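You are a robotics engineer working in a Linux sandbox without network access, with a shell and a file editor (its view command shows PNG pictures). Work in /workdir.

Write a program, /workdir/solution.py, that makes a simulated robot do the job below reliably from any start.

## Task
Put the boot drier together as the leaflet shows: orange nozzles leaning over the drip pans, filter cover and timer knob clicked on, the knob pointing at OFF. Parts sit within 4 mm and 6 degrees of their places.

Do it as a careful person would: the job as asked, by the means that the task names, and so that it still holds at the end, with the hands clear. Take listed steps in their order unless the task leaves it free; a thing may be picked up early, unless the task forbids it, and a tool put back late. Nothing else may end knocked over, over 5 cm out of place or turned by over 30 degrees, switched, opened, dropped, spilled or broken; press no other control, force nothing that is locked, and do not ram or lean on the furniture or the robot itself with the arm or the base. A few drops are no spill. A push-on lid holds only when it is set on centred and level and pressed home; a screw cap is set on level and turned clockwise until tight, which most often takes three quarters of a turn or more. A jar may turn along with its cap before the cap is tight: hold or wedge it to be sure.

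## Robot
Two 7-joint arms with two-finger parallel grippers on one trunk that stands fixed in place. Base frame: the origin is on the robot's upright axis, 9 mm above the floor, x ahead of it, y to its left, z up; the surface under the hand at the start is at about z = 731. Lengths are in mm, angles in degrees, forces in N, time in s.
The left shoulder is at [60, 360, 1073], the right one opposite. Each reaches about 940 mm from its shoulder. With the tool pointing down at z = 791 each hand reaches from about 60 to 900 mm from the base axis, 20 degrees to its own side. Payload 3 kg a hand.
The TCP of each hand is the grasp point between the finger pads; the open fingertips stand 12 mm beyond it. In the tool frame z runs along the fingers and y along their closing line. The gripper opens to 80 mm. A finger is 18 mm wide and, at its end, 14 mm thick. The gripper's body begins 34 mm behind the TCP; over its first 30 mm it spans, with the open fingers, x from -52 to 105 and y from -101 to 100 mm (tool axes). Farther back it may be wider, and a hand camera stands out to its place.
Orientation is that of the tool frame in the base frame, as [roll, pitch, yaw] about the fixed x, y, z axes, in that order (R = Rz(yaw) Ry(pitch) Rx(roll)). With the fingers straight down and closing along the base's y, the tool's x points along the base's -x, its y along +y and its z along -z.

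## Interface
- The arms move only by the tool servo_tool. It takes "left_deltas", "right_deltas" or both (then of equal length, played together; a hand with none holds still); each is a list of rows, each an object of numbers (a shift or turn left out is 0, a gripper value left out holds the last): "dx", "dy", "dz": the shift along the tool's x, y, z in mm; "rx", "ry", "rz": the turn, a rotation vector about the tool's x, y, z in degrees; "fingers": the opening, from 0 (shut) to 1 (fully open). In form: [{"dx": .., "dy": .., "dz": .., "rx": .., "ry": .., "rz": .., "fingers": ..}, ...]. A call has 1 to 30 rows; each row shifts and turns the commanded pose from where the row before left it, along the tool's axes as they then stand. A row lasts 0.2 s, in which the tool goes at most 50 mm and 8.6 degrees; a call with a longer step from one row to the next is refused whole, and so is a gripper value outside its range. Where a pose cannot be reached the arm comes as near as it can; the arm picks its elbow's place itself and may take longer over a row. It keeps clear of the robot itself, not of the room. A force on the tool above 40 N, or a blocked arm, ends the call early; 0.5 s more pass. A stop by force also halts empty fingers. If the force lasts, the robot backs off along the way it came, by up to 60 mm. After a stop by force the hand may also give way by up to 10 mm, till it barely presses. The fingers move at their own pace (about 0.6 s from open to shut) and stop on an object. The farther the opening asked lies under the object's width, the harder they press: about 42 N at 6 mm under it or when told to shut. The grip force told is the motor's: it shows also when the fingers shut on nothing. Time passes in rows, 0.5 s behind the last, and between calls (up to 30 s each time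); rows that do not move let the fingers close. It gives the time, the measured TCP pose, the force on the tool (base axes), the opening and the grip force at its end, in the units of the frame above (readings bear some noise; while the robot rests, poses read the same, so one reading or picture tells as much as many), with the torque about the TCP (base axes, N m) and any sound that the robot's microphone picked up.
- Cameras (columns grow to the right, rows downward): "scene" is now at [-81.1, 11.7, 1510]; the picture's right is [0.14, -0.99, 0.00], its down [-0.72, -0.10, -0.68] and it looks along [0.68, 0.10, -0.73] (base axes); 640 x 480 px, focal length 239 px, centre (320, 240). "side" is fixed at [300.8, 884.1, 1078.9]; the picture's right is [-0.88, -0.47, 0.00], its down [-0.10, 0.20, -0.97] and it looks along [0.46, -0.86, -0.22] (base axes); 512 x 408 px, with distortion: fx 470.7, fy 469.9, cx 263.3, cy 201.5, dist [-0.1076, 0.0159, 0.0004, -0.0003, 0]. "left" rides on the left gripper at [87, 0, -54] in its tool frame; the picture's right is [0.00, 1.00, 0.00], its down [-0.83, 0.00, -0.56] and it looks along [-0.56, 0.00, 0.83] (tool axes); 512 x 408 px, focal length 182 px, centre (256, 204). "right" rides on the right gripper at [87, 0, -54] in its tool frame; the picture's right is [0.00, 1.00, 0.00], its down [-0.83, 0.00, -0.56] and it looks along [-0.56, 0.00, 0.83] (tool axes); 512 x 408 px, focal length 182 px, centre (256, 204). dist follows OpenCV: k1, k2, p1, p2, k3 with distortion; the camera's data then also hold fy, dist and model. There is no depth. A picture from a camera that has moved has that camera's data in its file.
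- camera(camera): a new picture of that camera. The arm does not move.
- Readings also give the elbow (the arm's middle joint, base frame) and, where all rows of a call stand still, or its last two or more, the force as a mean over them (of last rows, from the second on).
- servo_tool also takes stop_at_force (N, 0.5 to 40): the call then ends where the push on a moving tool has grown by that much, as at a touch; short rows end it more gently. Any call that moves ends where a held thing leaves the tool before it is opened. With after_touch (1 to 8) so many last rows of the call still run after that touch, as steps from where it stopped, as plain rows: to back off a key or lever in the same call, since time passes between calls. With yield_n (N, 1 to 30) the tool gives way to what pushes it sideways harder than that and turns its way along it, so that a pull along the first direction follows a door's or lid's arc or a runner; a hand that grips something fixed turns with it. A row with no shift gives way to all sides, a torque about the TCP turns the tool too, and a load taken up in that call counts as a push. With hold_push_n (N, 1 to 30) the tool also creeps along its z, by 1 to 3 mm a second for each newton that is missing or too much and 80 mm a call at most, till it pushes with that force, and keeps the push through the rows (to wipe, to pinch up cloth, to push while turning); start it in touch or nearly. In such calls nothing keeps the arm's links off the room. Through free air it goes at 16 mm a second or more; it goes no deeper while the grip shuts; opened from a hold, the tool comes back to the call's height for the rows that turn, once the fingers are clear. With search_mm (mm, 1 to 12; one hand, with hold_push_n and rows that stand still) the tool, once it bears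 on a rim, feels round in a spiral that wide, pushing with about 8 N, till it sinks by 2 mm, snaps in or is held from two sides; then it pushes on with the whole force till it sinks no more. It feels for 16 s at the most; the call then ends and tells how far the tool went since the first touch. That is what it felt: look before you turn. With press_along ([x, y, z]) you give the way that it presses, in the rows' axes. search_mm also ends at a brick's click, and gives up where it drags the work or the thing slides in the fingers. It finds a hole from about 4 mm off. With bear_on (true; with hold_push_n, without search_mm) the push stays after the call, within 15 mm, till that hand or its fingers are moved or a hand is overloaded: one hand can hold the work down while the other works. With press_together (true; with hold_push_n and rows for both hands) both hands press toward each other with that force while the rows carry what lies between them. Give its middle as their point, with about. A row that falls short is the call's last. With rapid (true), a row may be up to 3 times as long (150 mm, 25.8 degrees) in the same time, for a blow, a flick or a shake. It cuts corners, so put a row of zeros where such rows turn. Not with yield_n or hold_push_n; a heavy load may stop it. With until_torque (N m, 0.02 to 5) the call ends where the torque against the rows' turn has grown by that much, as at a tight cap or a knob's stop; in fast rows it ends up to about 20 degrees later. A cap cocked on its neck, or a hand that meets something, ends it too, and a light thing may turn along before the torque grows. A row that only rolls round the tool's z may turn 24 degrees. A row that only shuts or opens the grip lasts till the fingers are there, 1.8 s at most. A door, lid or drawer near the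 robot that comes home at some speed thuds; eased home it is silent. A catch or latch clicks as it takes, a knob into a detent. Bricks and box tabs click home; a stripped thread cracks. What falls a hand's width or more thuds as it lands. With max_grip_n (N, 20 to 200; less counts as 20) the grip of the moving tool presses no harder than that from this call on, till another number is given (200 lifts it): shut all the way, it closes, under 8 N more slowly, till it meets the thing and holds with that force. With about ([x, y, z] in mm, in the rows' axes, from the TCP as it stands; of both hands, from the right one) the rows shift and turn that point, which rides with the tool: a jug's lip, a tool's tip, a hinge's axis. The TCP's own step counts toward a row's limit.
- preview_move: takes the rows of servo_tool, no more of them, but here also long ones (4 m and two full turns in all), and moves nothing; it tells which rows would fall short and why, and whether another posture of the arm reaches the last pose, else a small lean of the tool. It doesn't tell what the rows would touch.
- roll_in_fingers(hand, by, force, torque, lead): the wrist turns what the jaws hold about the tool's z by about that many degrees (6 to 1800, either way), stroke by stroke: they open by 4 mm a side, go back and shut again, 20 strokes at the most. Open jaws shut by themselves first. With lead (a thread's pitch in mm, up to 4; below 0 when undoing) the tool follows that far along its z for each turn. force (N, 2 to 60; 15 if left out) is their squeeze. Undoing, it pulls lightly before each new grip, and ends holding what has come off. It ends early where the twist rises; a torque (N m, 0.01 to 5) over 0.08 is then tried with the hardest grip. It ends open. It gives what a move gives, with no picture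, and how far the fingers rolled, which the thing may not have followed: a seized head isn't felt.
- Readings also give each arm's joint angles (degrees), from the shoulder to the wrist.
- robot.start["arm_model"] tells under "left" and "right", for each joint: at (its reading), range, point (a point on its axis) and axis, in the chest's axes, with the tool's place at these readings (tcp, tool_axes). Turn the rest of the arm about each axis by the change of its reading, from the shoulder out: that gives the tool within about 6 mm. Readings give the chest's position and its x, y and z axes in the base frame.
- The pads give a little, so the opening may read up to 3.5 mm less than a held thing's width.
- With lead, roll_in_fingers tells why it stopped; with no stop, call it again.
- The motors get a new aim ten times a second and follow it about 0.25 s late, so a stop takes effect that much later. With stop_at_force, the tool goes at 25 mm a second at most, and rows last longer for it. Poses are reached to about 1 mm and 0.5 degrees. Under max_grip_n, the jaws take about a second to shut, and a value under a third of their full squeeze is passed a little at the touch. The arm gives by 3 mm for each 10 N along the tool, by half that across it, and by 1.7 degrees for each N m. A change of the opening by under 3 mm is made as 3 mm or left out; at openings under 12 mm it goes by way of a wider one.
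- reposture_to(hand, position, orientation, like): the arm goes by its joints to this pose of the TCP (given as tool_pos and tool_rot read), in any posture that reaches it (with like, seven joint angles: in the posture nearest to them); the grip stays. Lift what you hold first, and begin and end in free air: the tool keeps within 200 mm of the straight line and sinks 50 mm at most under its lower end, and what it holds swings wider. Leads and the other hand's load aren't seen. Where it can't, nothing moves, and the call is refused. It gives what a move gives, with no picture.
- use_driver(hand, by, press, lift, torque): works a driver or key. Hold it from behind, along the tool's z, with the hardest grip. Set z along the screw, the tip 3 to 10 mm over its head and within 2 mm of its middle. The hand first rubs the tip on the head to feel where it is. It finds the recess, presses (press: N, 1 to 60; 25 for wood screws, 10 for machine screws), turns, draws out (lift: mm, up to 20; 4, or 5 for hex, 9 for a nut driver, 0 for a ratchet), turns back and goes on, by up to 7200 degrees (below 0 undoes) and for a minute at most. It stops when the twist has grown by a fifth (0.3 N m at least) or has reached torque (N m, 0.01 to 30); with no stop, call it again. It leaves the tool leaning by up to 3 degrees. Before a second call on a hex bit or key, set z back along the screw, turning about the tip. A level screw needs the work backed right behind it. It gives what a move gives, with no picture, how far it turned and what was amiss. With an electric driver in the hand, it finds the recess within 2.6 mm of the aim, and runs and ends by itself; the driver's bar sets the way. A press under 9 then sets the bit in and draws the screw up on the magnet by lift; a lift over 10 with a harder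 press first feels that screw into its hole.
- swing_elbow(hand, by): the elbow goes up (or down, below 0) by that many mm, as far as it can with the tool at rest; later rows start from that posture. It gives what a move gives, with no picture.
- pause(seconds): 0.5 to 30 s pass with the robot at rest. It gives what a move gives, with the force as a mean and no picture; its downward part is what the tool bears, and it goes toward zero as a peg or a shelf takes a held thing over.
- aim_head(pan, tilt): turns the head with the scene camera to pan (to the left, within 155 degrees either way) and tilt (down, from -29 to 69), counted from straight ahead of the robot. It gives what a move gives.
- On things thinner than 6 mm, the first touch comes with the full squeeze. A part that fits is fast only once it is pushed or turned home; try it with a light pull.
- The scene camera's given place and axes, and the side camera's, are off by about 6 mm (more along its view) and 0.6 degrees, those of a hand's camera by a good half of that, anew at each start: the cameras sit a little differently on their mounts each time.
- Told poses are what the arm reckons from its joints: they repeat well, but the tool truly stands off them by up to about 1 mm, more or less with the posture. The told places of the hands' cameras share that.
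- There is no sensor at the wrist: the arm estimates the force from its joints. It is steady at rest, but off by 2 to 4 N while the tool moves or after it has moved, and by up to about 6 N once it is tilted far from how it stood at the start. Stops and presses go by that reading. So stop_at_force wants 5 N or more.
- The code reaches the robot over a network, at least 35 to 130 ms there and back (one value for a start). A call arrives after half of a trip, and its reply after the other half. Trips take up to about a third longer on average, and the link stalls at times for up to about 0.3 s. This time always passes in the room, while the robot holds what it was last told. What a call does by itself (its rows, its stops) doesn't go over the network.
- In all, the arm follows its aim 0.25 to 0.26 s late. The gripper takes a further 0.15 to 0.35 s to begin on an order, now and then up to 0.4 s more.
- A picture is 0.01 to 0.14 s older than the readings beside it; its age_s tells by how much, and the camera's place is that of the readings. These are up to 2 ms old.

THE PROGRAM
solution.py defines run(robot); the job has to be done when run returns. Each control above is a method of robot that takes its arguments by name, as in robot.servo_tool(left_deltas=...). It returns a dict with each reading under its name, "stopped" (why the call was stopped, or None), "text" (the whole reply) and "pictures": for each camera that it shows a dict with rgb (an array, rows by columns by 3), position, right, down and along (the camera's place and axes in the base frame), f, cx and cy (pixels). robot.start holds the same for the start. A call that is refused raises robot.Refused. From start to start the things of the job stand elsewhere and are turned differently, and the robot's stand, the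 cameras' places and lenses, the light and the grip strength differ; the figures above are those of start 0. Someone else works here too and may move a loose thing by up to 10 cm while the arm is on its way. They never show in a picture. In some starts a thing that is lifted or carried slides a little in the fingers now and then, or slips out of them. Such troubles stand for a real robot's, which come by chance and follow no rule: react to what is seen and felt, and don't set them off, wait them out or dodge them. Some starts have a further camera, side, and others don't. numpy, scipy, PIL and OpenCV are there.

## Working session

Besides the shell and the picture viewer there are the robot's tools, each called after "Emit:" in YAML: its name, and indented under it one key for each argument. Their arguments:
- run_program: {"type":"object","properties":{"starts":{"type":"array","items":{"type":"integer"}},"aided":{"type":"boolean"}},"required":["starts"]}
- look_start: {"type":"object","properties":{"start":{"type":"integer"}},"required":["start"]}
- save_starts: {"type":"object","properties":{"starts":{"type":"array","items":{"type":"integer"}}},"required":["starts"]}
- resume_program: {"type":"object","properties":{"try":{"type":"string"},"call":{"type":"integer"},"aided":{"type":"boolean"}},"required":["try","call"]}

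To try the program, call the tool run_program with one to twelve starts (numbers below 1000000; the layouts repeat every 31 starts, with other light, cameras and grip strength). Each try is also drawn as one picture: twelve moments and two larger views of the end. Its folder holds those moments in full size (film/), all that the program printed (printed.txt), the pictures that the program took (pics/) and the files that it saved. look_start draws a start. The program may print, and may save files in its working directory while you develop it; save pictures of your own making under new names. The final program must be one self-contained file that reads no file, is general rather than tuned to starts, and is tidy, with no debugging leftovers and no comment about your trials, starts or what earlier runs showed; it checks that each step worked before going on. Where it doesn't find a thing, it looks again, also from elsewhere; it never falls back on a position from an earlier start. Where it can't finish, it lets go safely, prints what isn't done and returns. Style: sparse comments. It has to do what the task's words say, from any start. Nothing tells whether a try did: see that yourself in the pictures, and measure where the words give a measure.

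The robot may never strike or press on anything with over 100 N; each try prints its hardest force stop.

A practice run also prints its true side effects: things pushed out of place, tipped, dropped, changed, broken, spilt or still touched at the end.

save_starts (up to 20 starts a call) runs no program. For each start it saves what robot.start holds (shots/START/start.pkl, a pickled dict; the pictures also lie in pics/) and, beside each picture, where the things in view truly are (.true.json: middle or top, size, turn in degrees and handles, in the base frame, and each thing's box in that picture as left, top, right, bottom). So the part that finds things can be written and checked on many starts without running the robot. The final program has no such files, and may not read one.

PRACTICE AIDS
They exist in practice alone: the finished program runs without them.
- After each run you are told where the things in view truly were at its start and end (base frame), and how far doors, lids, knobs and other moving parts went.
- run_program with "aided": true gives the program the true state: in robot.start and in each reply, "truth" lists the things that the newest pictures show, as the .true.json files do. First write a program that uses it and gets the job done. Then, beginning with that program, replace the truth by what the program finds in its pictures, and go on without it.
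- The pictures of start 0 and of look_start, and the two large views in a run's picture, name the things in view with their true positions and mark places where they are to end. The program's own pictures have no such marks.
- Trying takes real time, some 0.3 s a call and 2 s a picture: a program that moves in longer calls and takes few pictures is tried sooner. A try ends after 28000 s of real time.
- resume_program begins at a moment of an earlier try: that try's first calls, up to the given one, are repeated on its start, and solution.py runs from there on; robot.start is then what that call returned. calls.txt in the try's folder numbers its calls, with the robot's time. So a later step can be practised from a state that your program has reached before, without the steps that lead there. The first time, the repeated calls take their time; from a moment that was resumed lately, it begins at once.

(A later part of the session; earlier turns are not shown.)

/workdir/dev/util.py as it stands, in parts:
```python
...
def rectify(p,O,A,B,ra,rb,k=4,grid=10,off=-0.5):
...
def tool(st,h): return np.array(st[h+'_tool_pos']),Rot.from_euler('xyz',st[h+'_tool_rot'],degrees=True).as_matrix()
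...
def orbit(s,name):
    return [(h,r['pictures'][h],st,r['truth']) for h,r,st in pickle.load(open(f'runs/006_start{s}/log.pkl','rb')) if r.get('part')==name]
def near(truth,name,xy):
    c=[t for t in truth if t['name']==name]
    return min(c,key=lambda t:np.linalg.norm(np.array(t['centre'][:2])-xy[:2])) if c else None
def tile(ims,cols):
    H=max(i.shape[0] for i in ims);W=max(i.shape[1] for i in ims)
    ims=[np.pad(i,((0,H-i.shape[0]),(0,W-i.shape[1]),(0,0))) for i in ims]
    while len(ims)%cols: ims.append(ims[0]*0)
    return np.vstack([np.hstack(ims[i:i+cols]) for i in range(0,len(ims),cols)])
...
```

View /workdir/pics/m1.png

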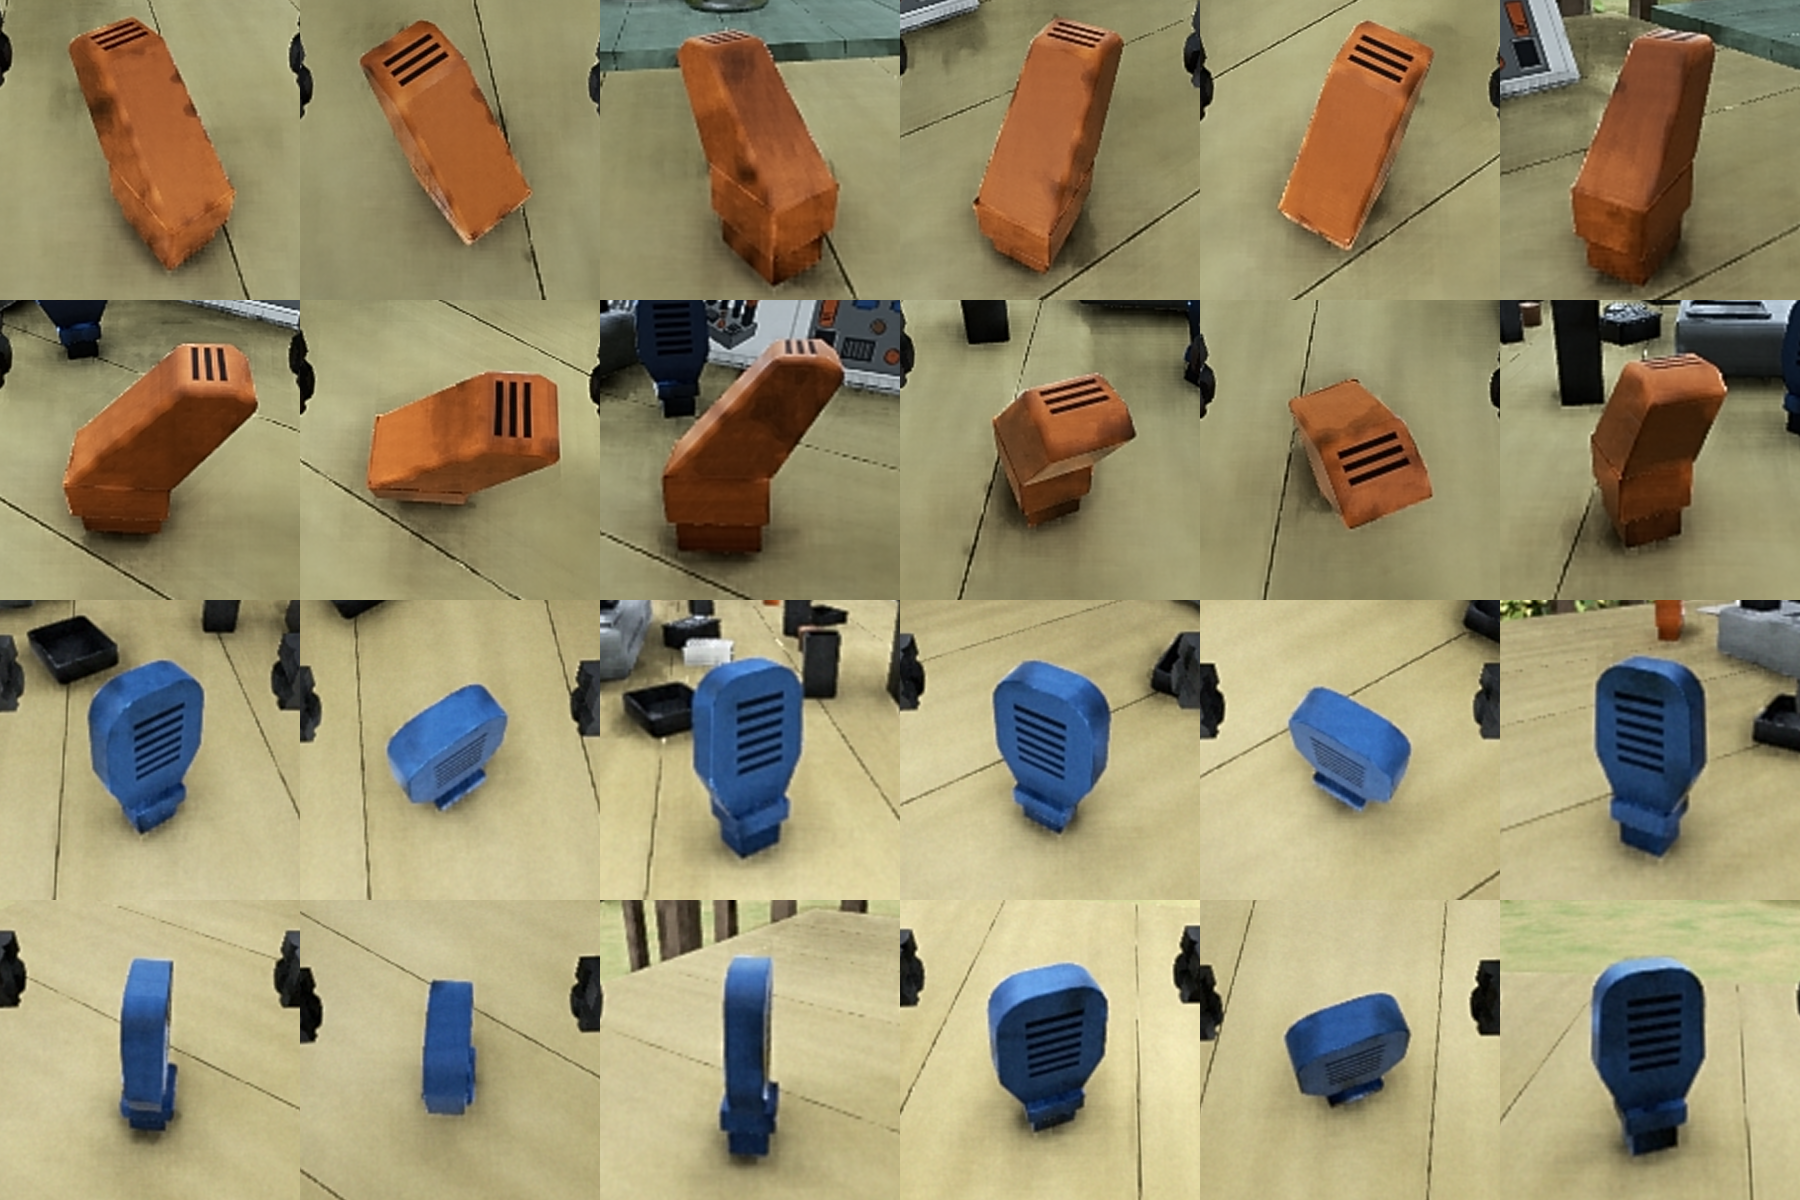

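View /workdir/pics/m2.png

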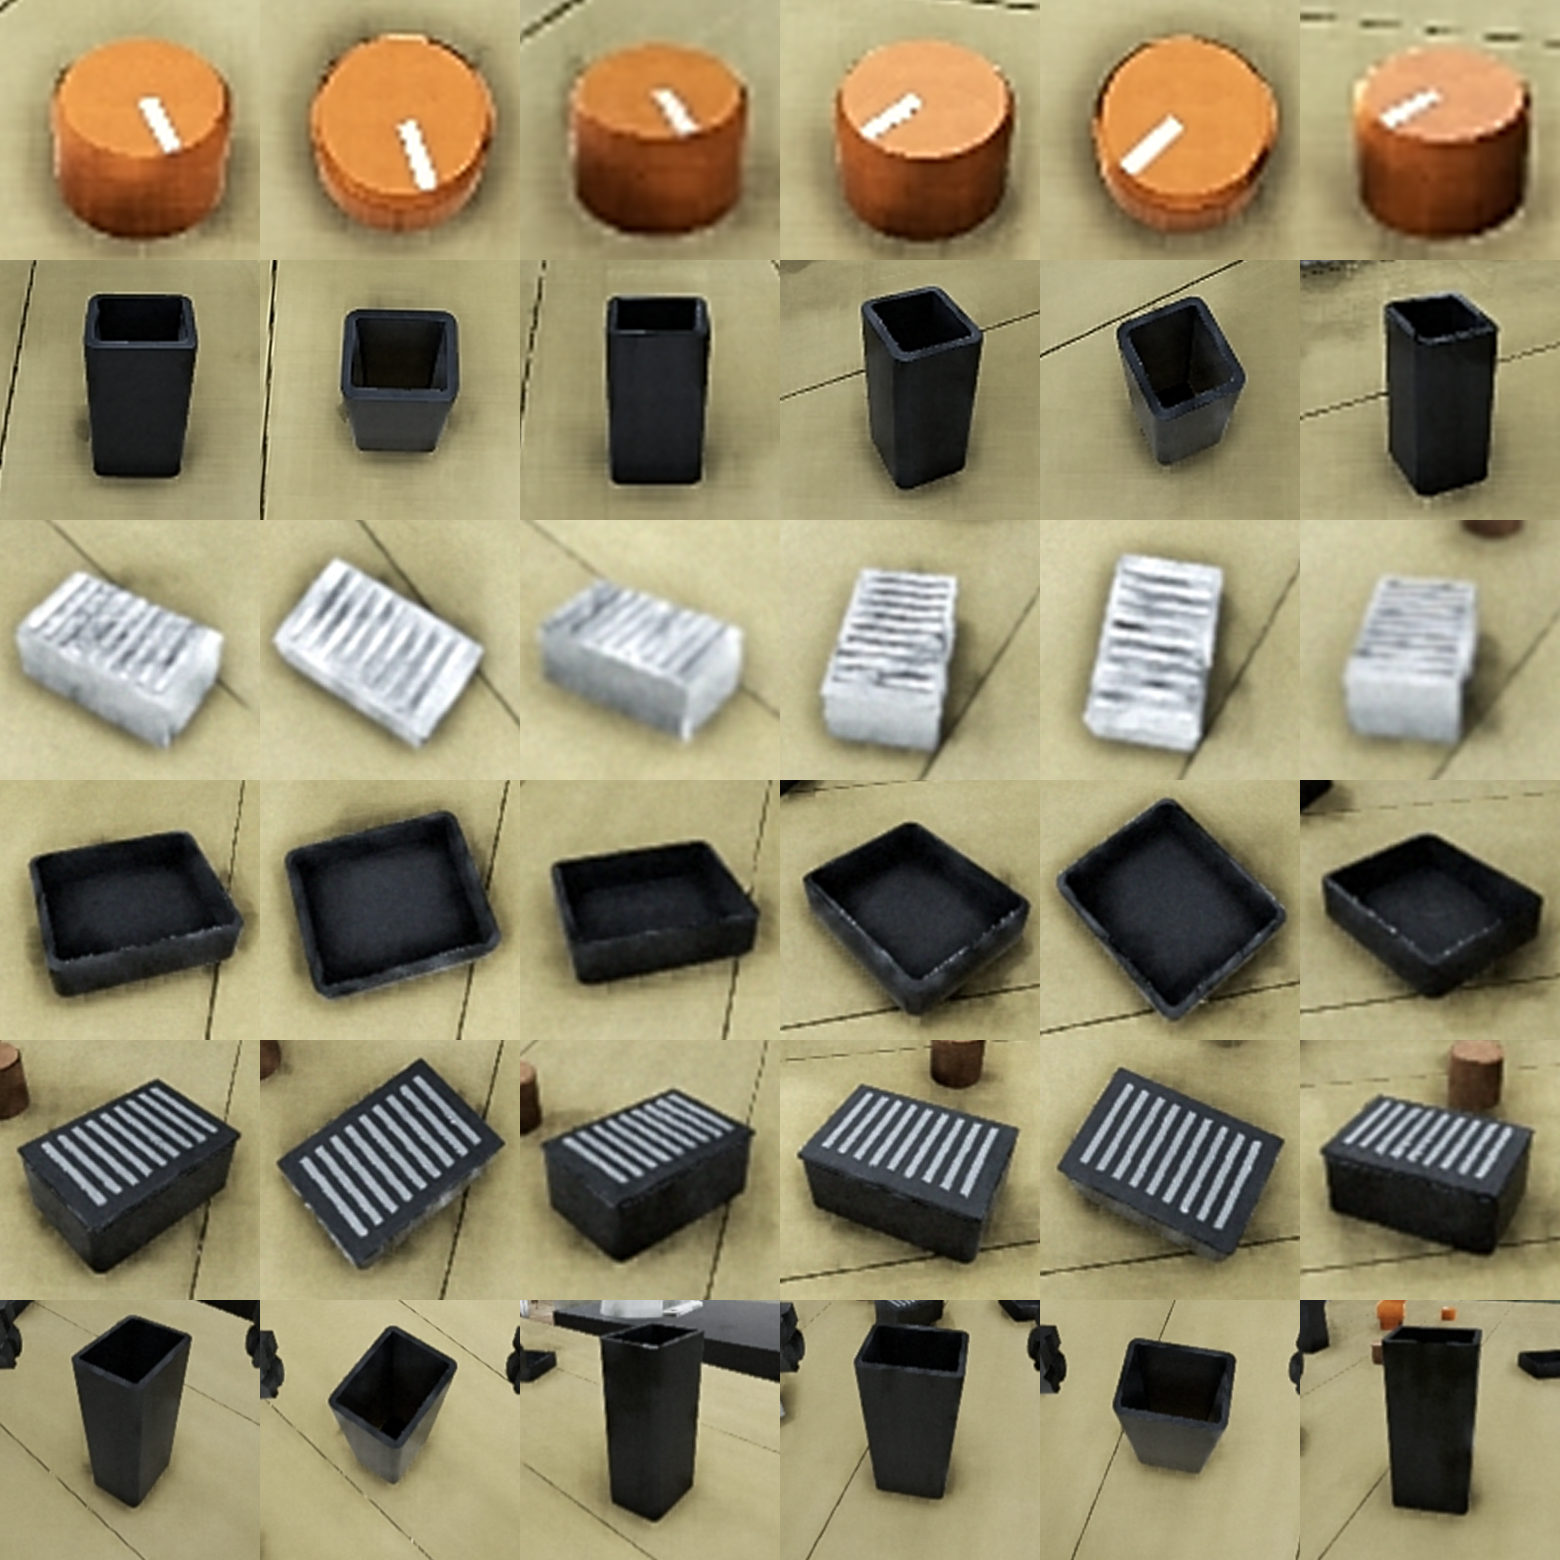

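```bash
cd /workdir; python3 - <<'E'
import sys; sys.path.insert(0,'dev')
from util import *
O=orbit(10,'drier unit')
def frame(t):
    R=Rot.from_euler('z',t['yaw'],degrees=True).as_matrix(); return np.array(t['centre'][:2]+[t['foot_top_z'][0]]),R
h,p,st,tr=O[19]; c,R=frame(tr[0])
a=rectify(p,c+[0,0,55],R[:,0],R[:,1],(-150,150),(95,-95),5)
ims=[]
for s,name,i,ax in((16,'boot nozzle',8,1),(16,'glove paddle',11,0),(16,'glove paddle',8,1)):
    O=orbit(s,name); t=near(O[1][3],name,tool(O[1][2],O[1][0])[0]); c,R=frame(t); p=O[i][1]
    n=R[:,1-ax]; n=n*np.sign(n@(p['position']-c))
    ims.append(rectify(p,c+n*(17 if 'noz' in name else 8 if ax==0 else 15),R[:,ax],R[:,2],(-50,50),(110,-10),5))
cv2.imwrite('pics/m1.png',np.vstack([a,np.hstack(ims)]))
E
```

```text
(no output)
```

View /workdir/pics/m1.png

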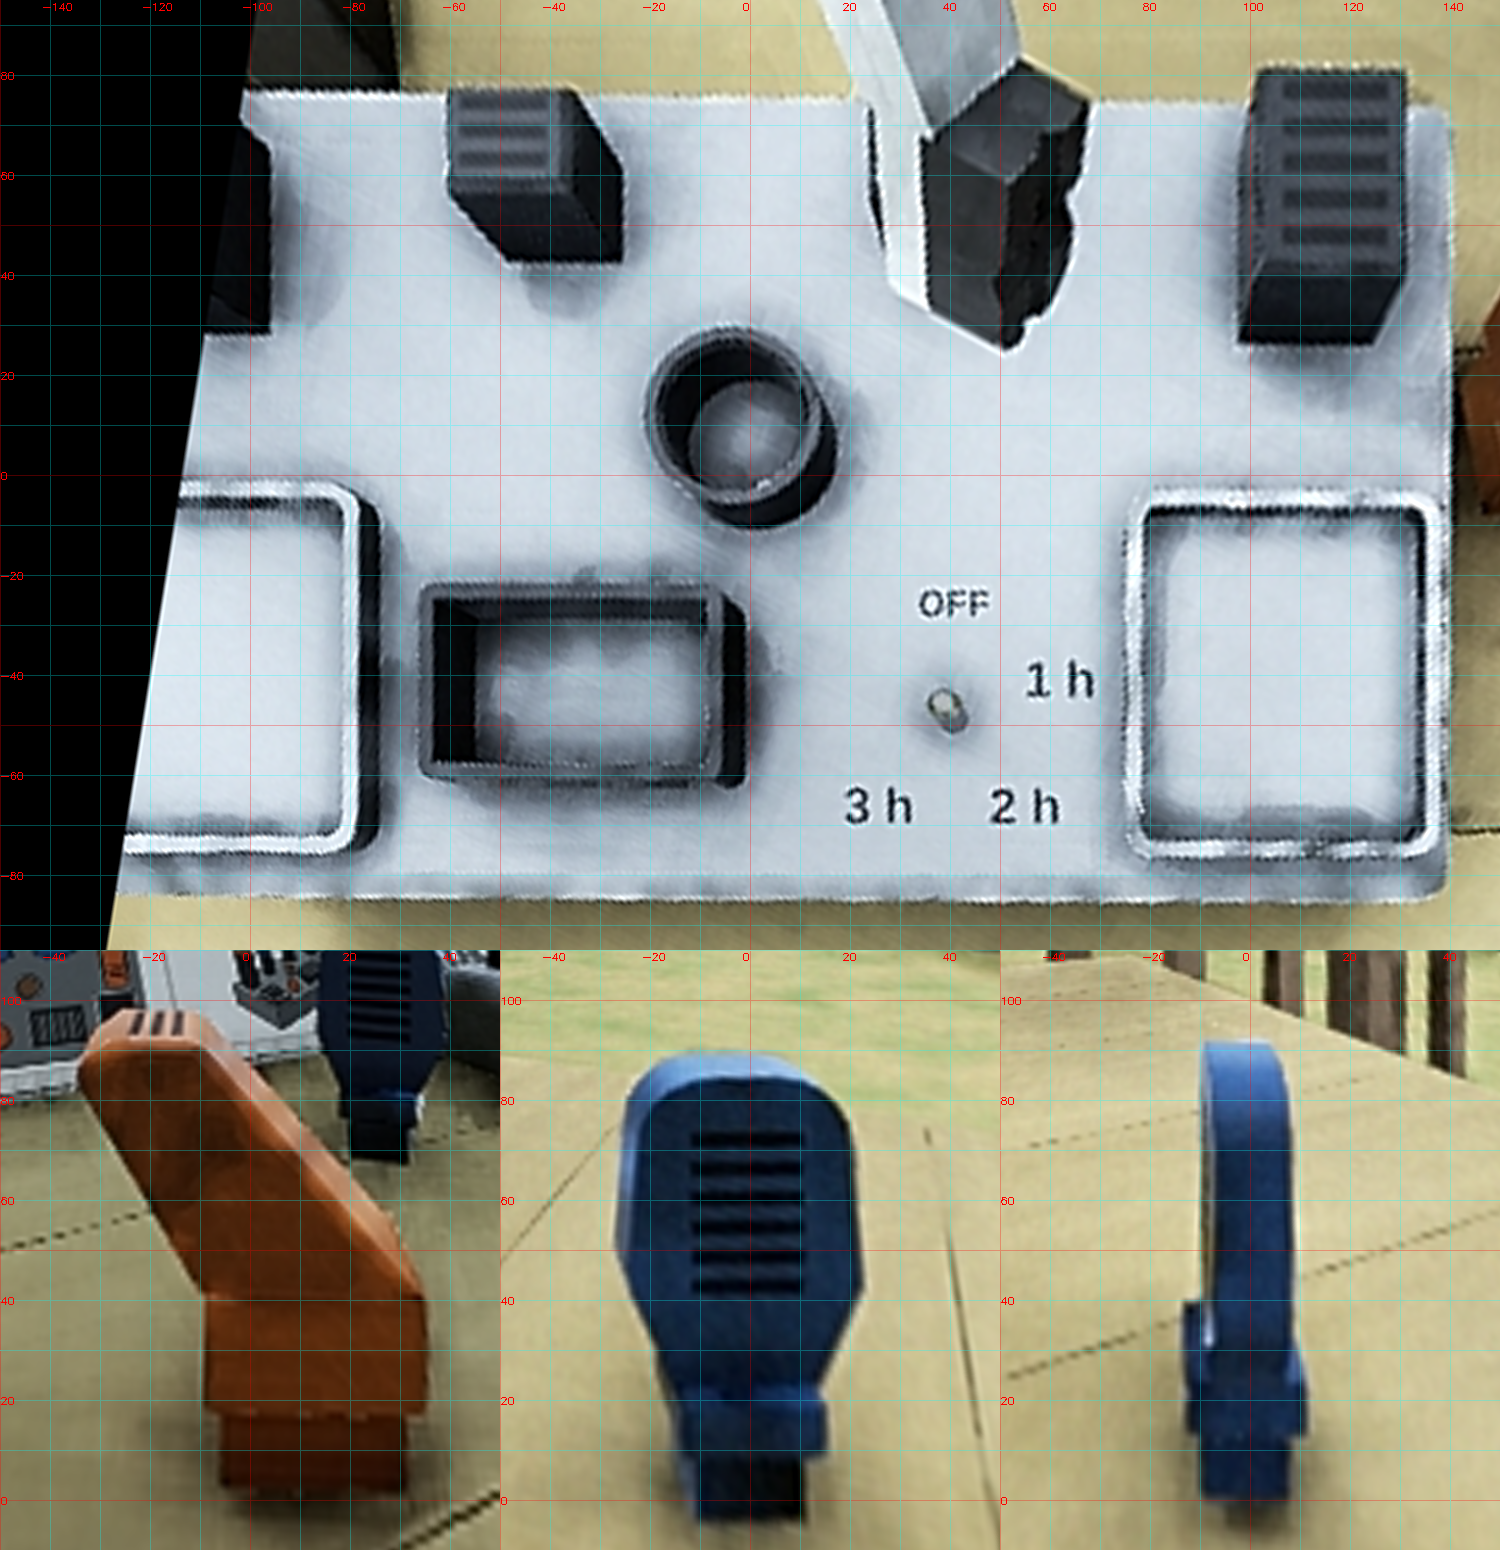

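```bash
cd /workdir; python3 - <<'E'
import sys; sys.path.insert(0,'dev')
from util import *
np.set_printoptions(precision=2,suppress=True,linewidth=150)
for s in(10,12,14,16):
  L=pickle.load(open(f'runs/006_start{s}/log.pkl','rb')); st0=pickle.load(open(f'shots/{s}/start.pkl','rb'))
  for h in('left','right'):
    M=[];E=[]
    am=st0['arm_model'][h]
    for hh,r,st in L:
        if hh!=h or r.get('part') in(None,'hand'): continue
        p=r['pictures'][h]; t,R=tool(st,h); C=np.stack([p['right'],p['down'],p['along']],1)
        M.append([*(R.T@(p['position']-t)),*Rot.from_matrix(R.T@C).as_euler('xyz',degrees=True)])
        T=np.eye(4)
        for q,a,pt,ax in zip(st[h+'_joint angles'],am['at'],am['point'],am['axis']):
            Q=np.eye(4);Q[:3,:3]=Rot.from_rotvec(np.radians(q-a)*np.array(ax)/np.linalg.norm(ax)).as_matrix();Q[:3,3]=pt-Q[:3,:3]@pt;T=T@Q
        E.append((T@[*am['tcp'],1])[:3]+st['chest position']-t)
    if M: print(s,h,np.mean(M,0),np.std(M,0),'fk',np.abs(E).max(0))
ims=[]
for s,i in((10,14),(10,38),(16,1),(16,13),(14,1),(14,13)):
    h,r,st=pickle.load(open(f'runs/006_start{s}/log.pkl','rb'))[i]
    im=r['pictures'][h]['rgb'][:,:,::-1]
    ims.append(cv2.resize(np.hstack([im[235:375,85:205],im[235:375,305:425]]),None,fx=3.3,fy=3.3,interpolation=cv2.INTER_CUBIC))
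cv2.imwrite('pics/m1.png',tile(ims[:4],2))
E
```

```text
10 left [ 86.34   0.6  -53.18 -34.22  -0.    90.02] [0.39 0.25 0.25 0.05 0.05 0.06] fk [0.87 0.89 0.95]
10 right [ 87.61  -0.95 -53.05 -34.18  -0.02  90.03] [0.38 0.34 0.22 0.06 0.05 0.07] fk [0.66 1.11 0.83]
12 left [ 86.35   0.56 -53.29 -34.24   0.02  90.07] [0.23 0.22 0.17 0.05 0.06 0.03] fk [0.78 1.02 0.6 ]
14 left [ 86.29   0.57 -53.31 -34.21  -0.01  90.03] [0.26 0.17 0.21 0.05 0.04 0.05] fk [0.73 0.81 0.86]
14 right [ 87.59  -0.92 -53.   -34.22  -0.    90.02] [0.22 0.27 0.24 0.04 0.05 0.05] fk [0.68 0.69 0.65]
16 left [ 85.64   0.67 -52.5  -34.22   0.01  90.01] [0.38 0.43 0.32 0.07 0.05 0.08] fk [0.64 0.79 0.5 ]
16 right [ 87.78  -0.93 -53.04 -34.23  -0.    90.03] [0.54 0.41 0.28 0.06 0.04 0.08] fk [0.85 0.85 0.59]
```

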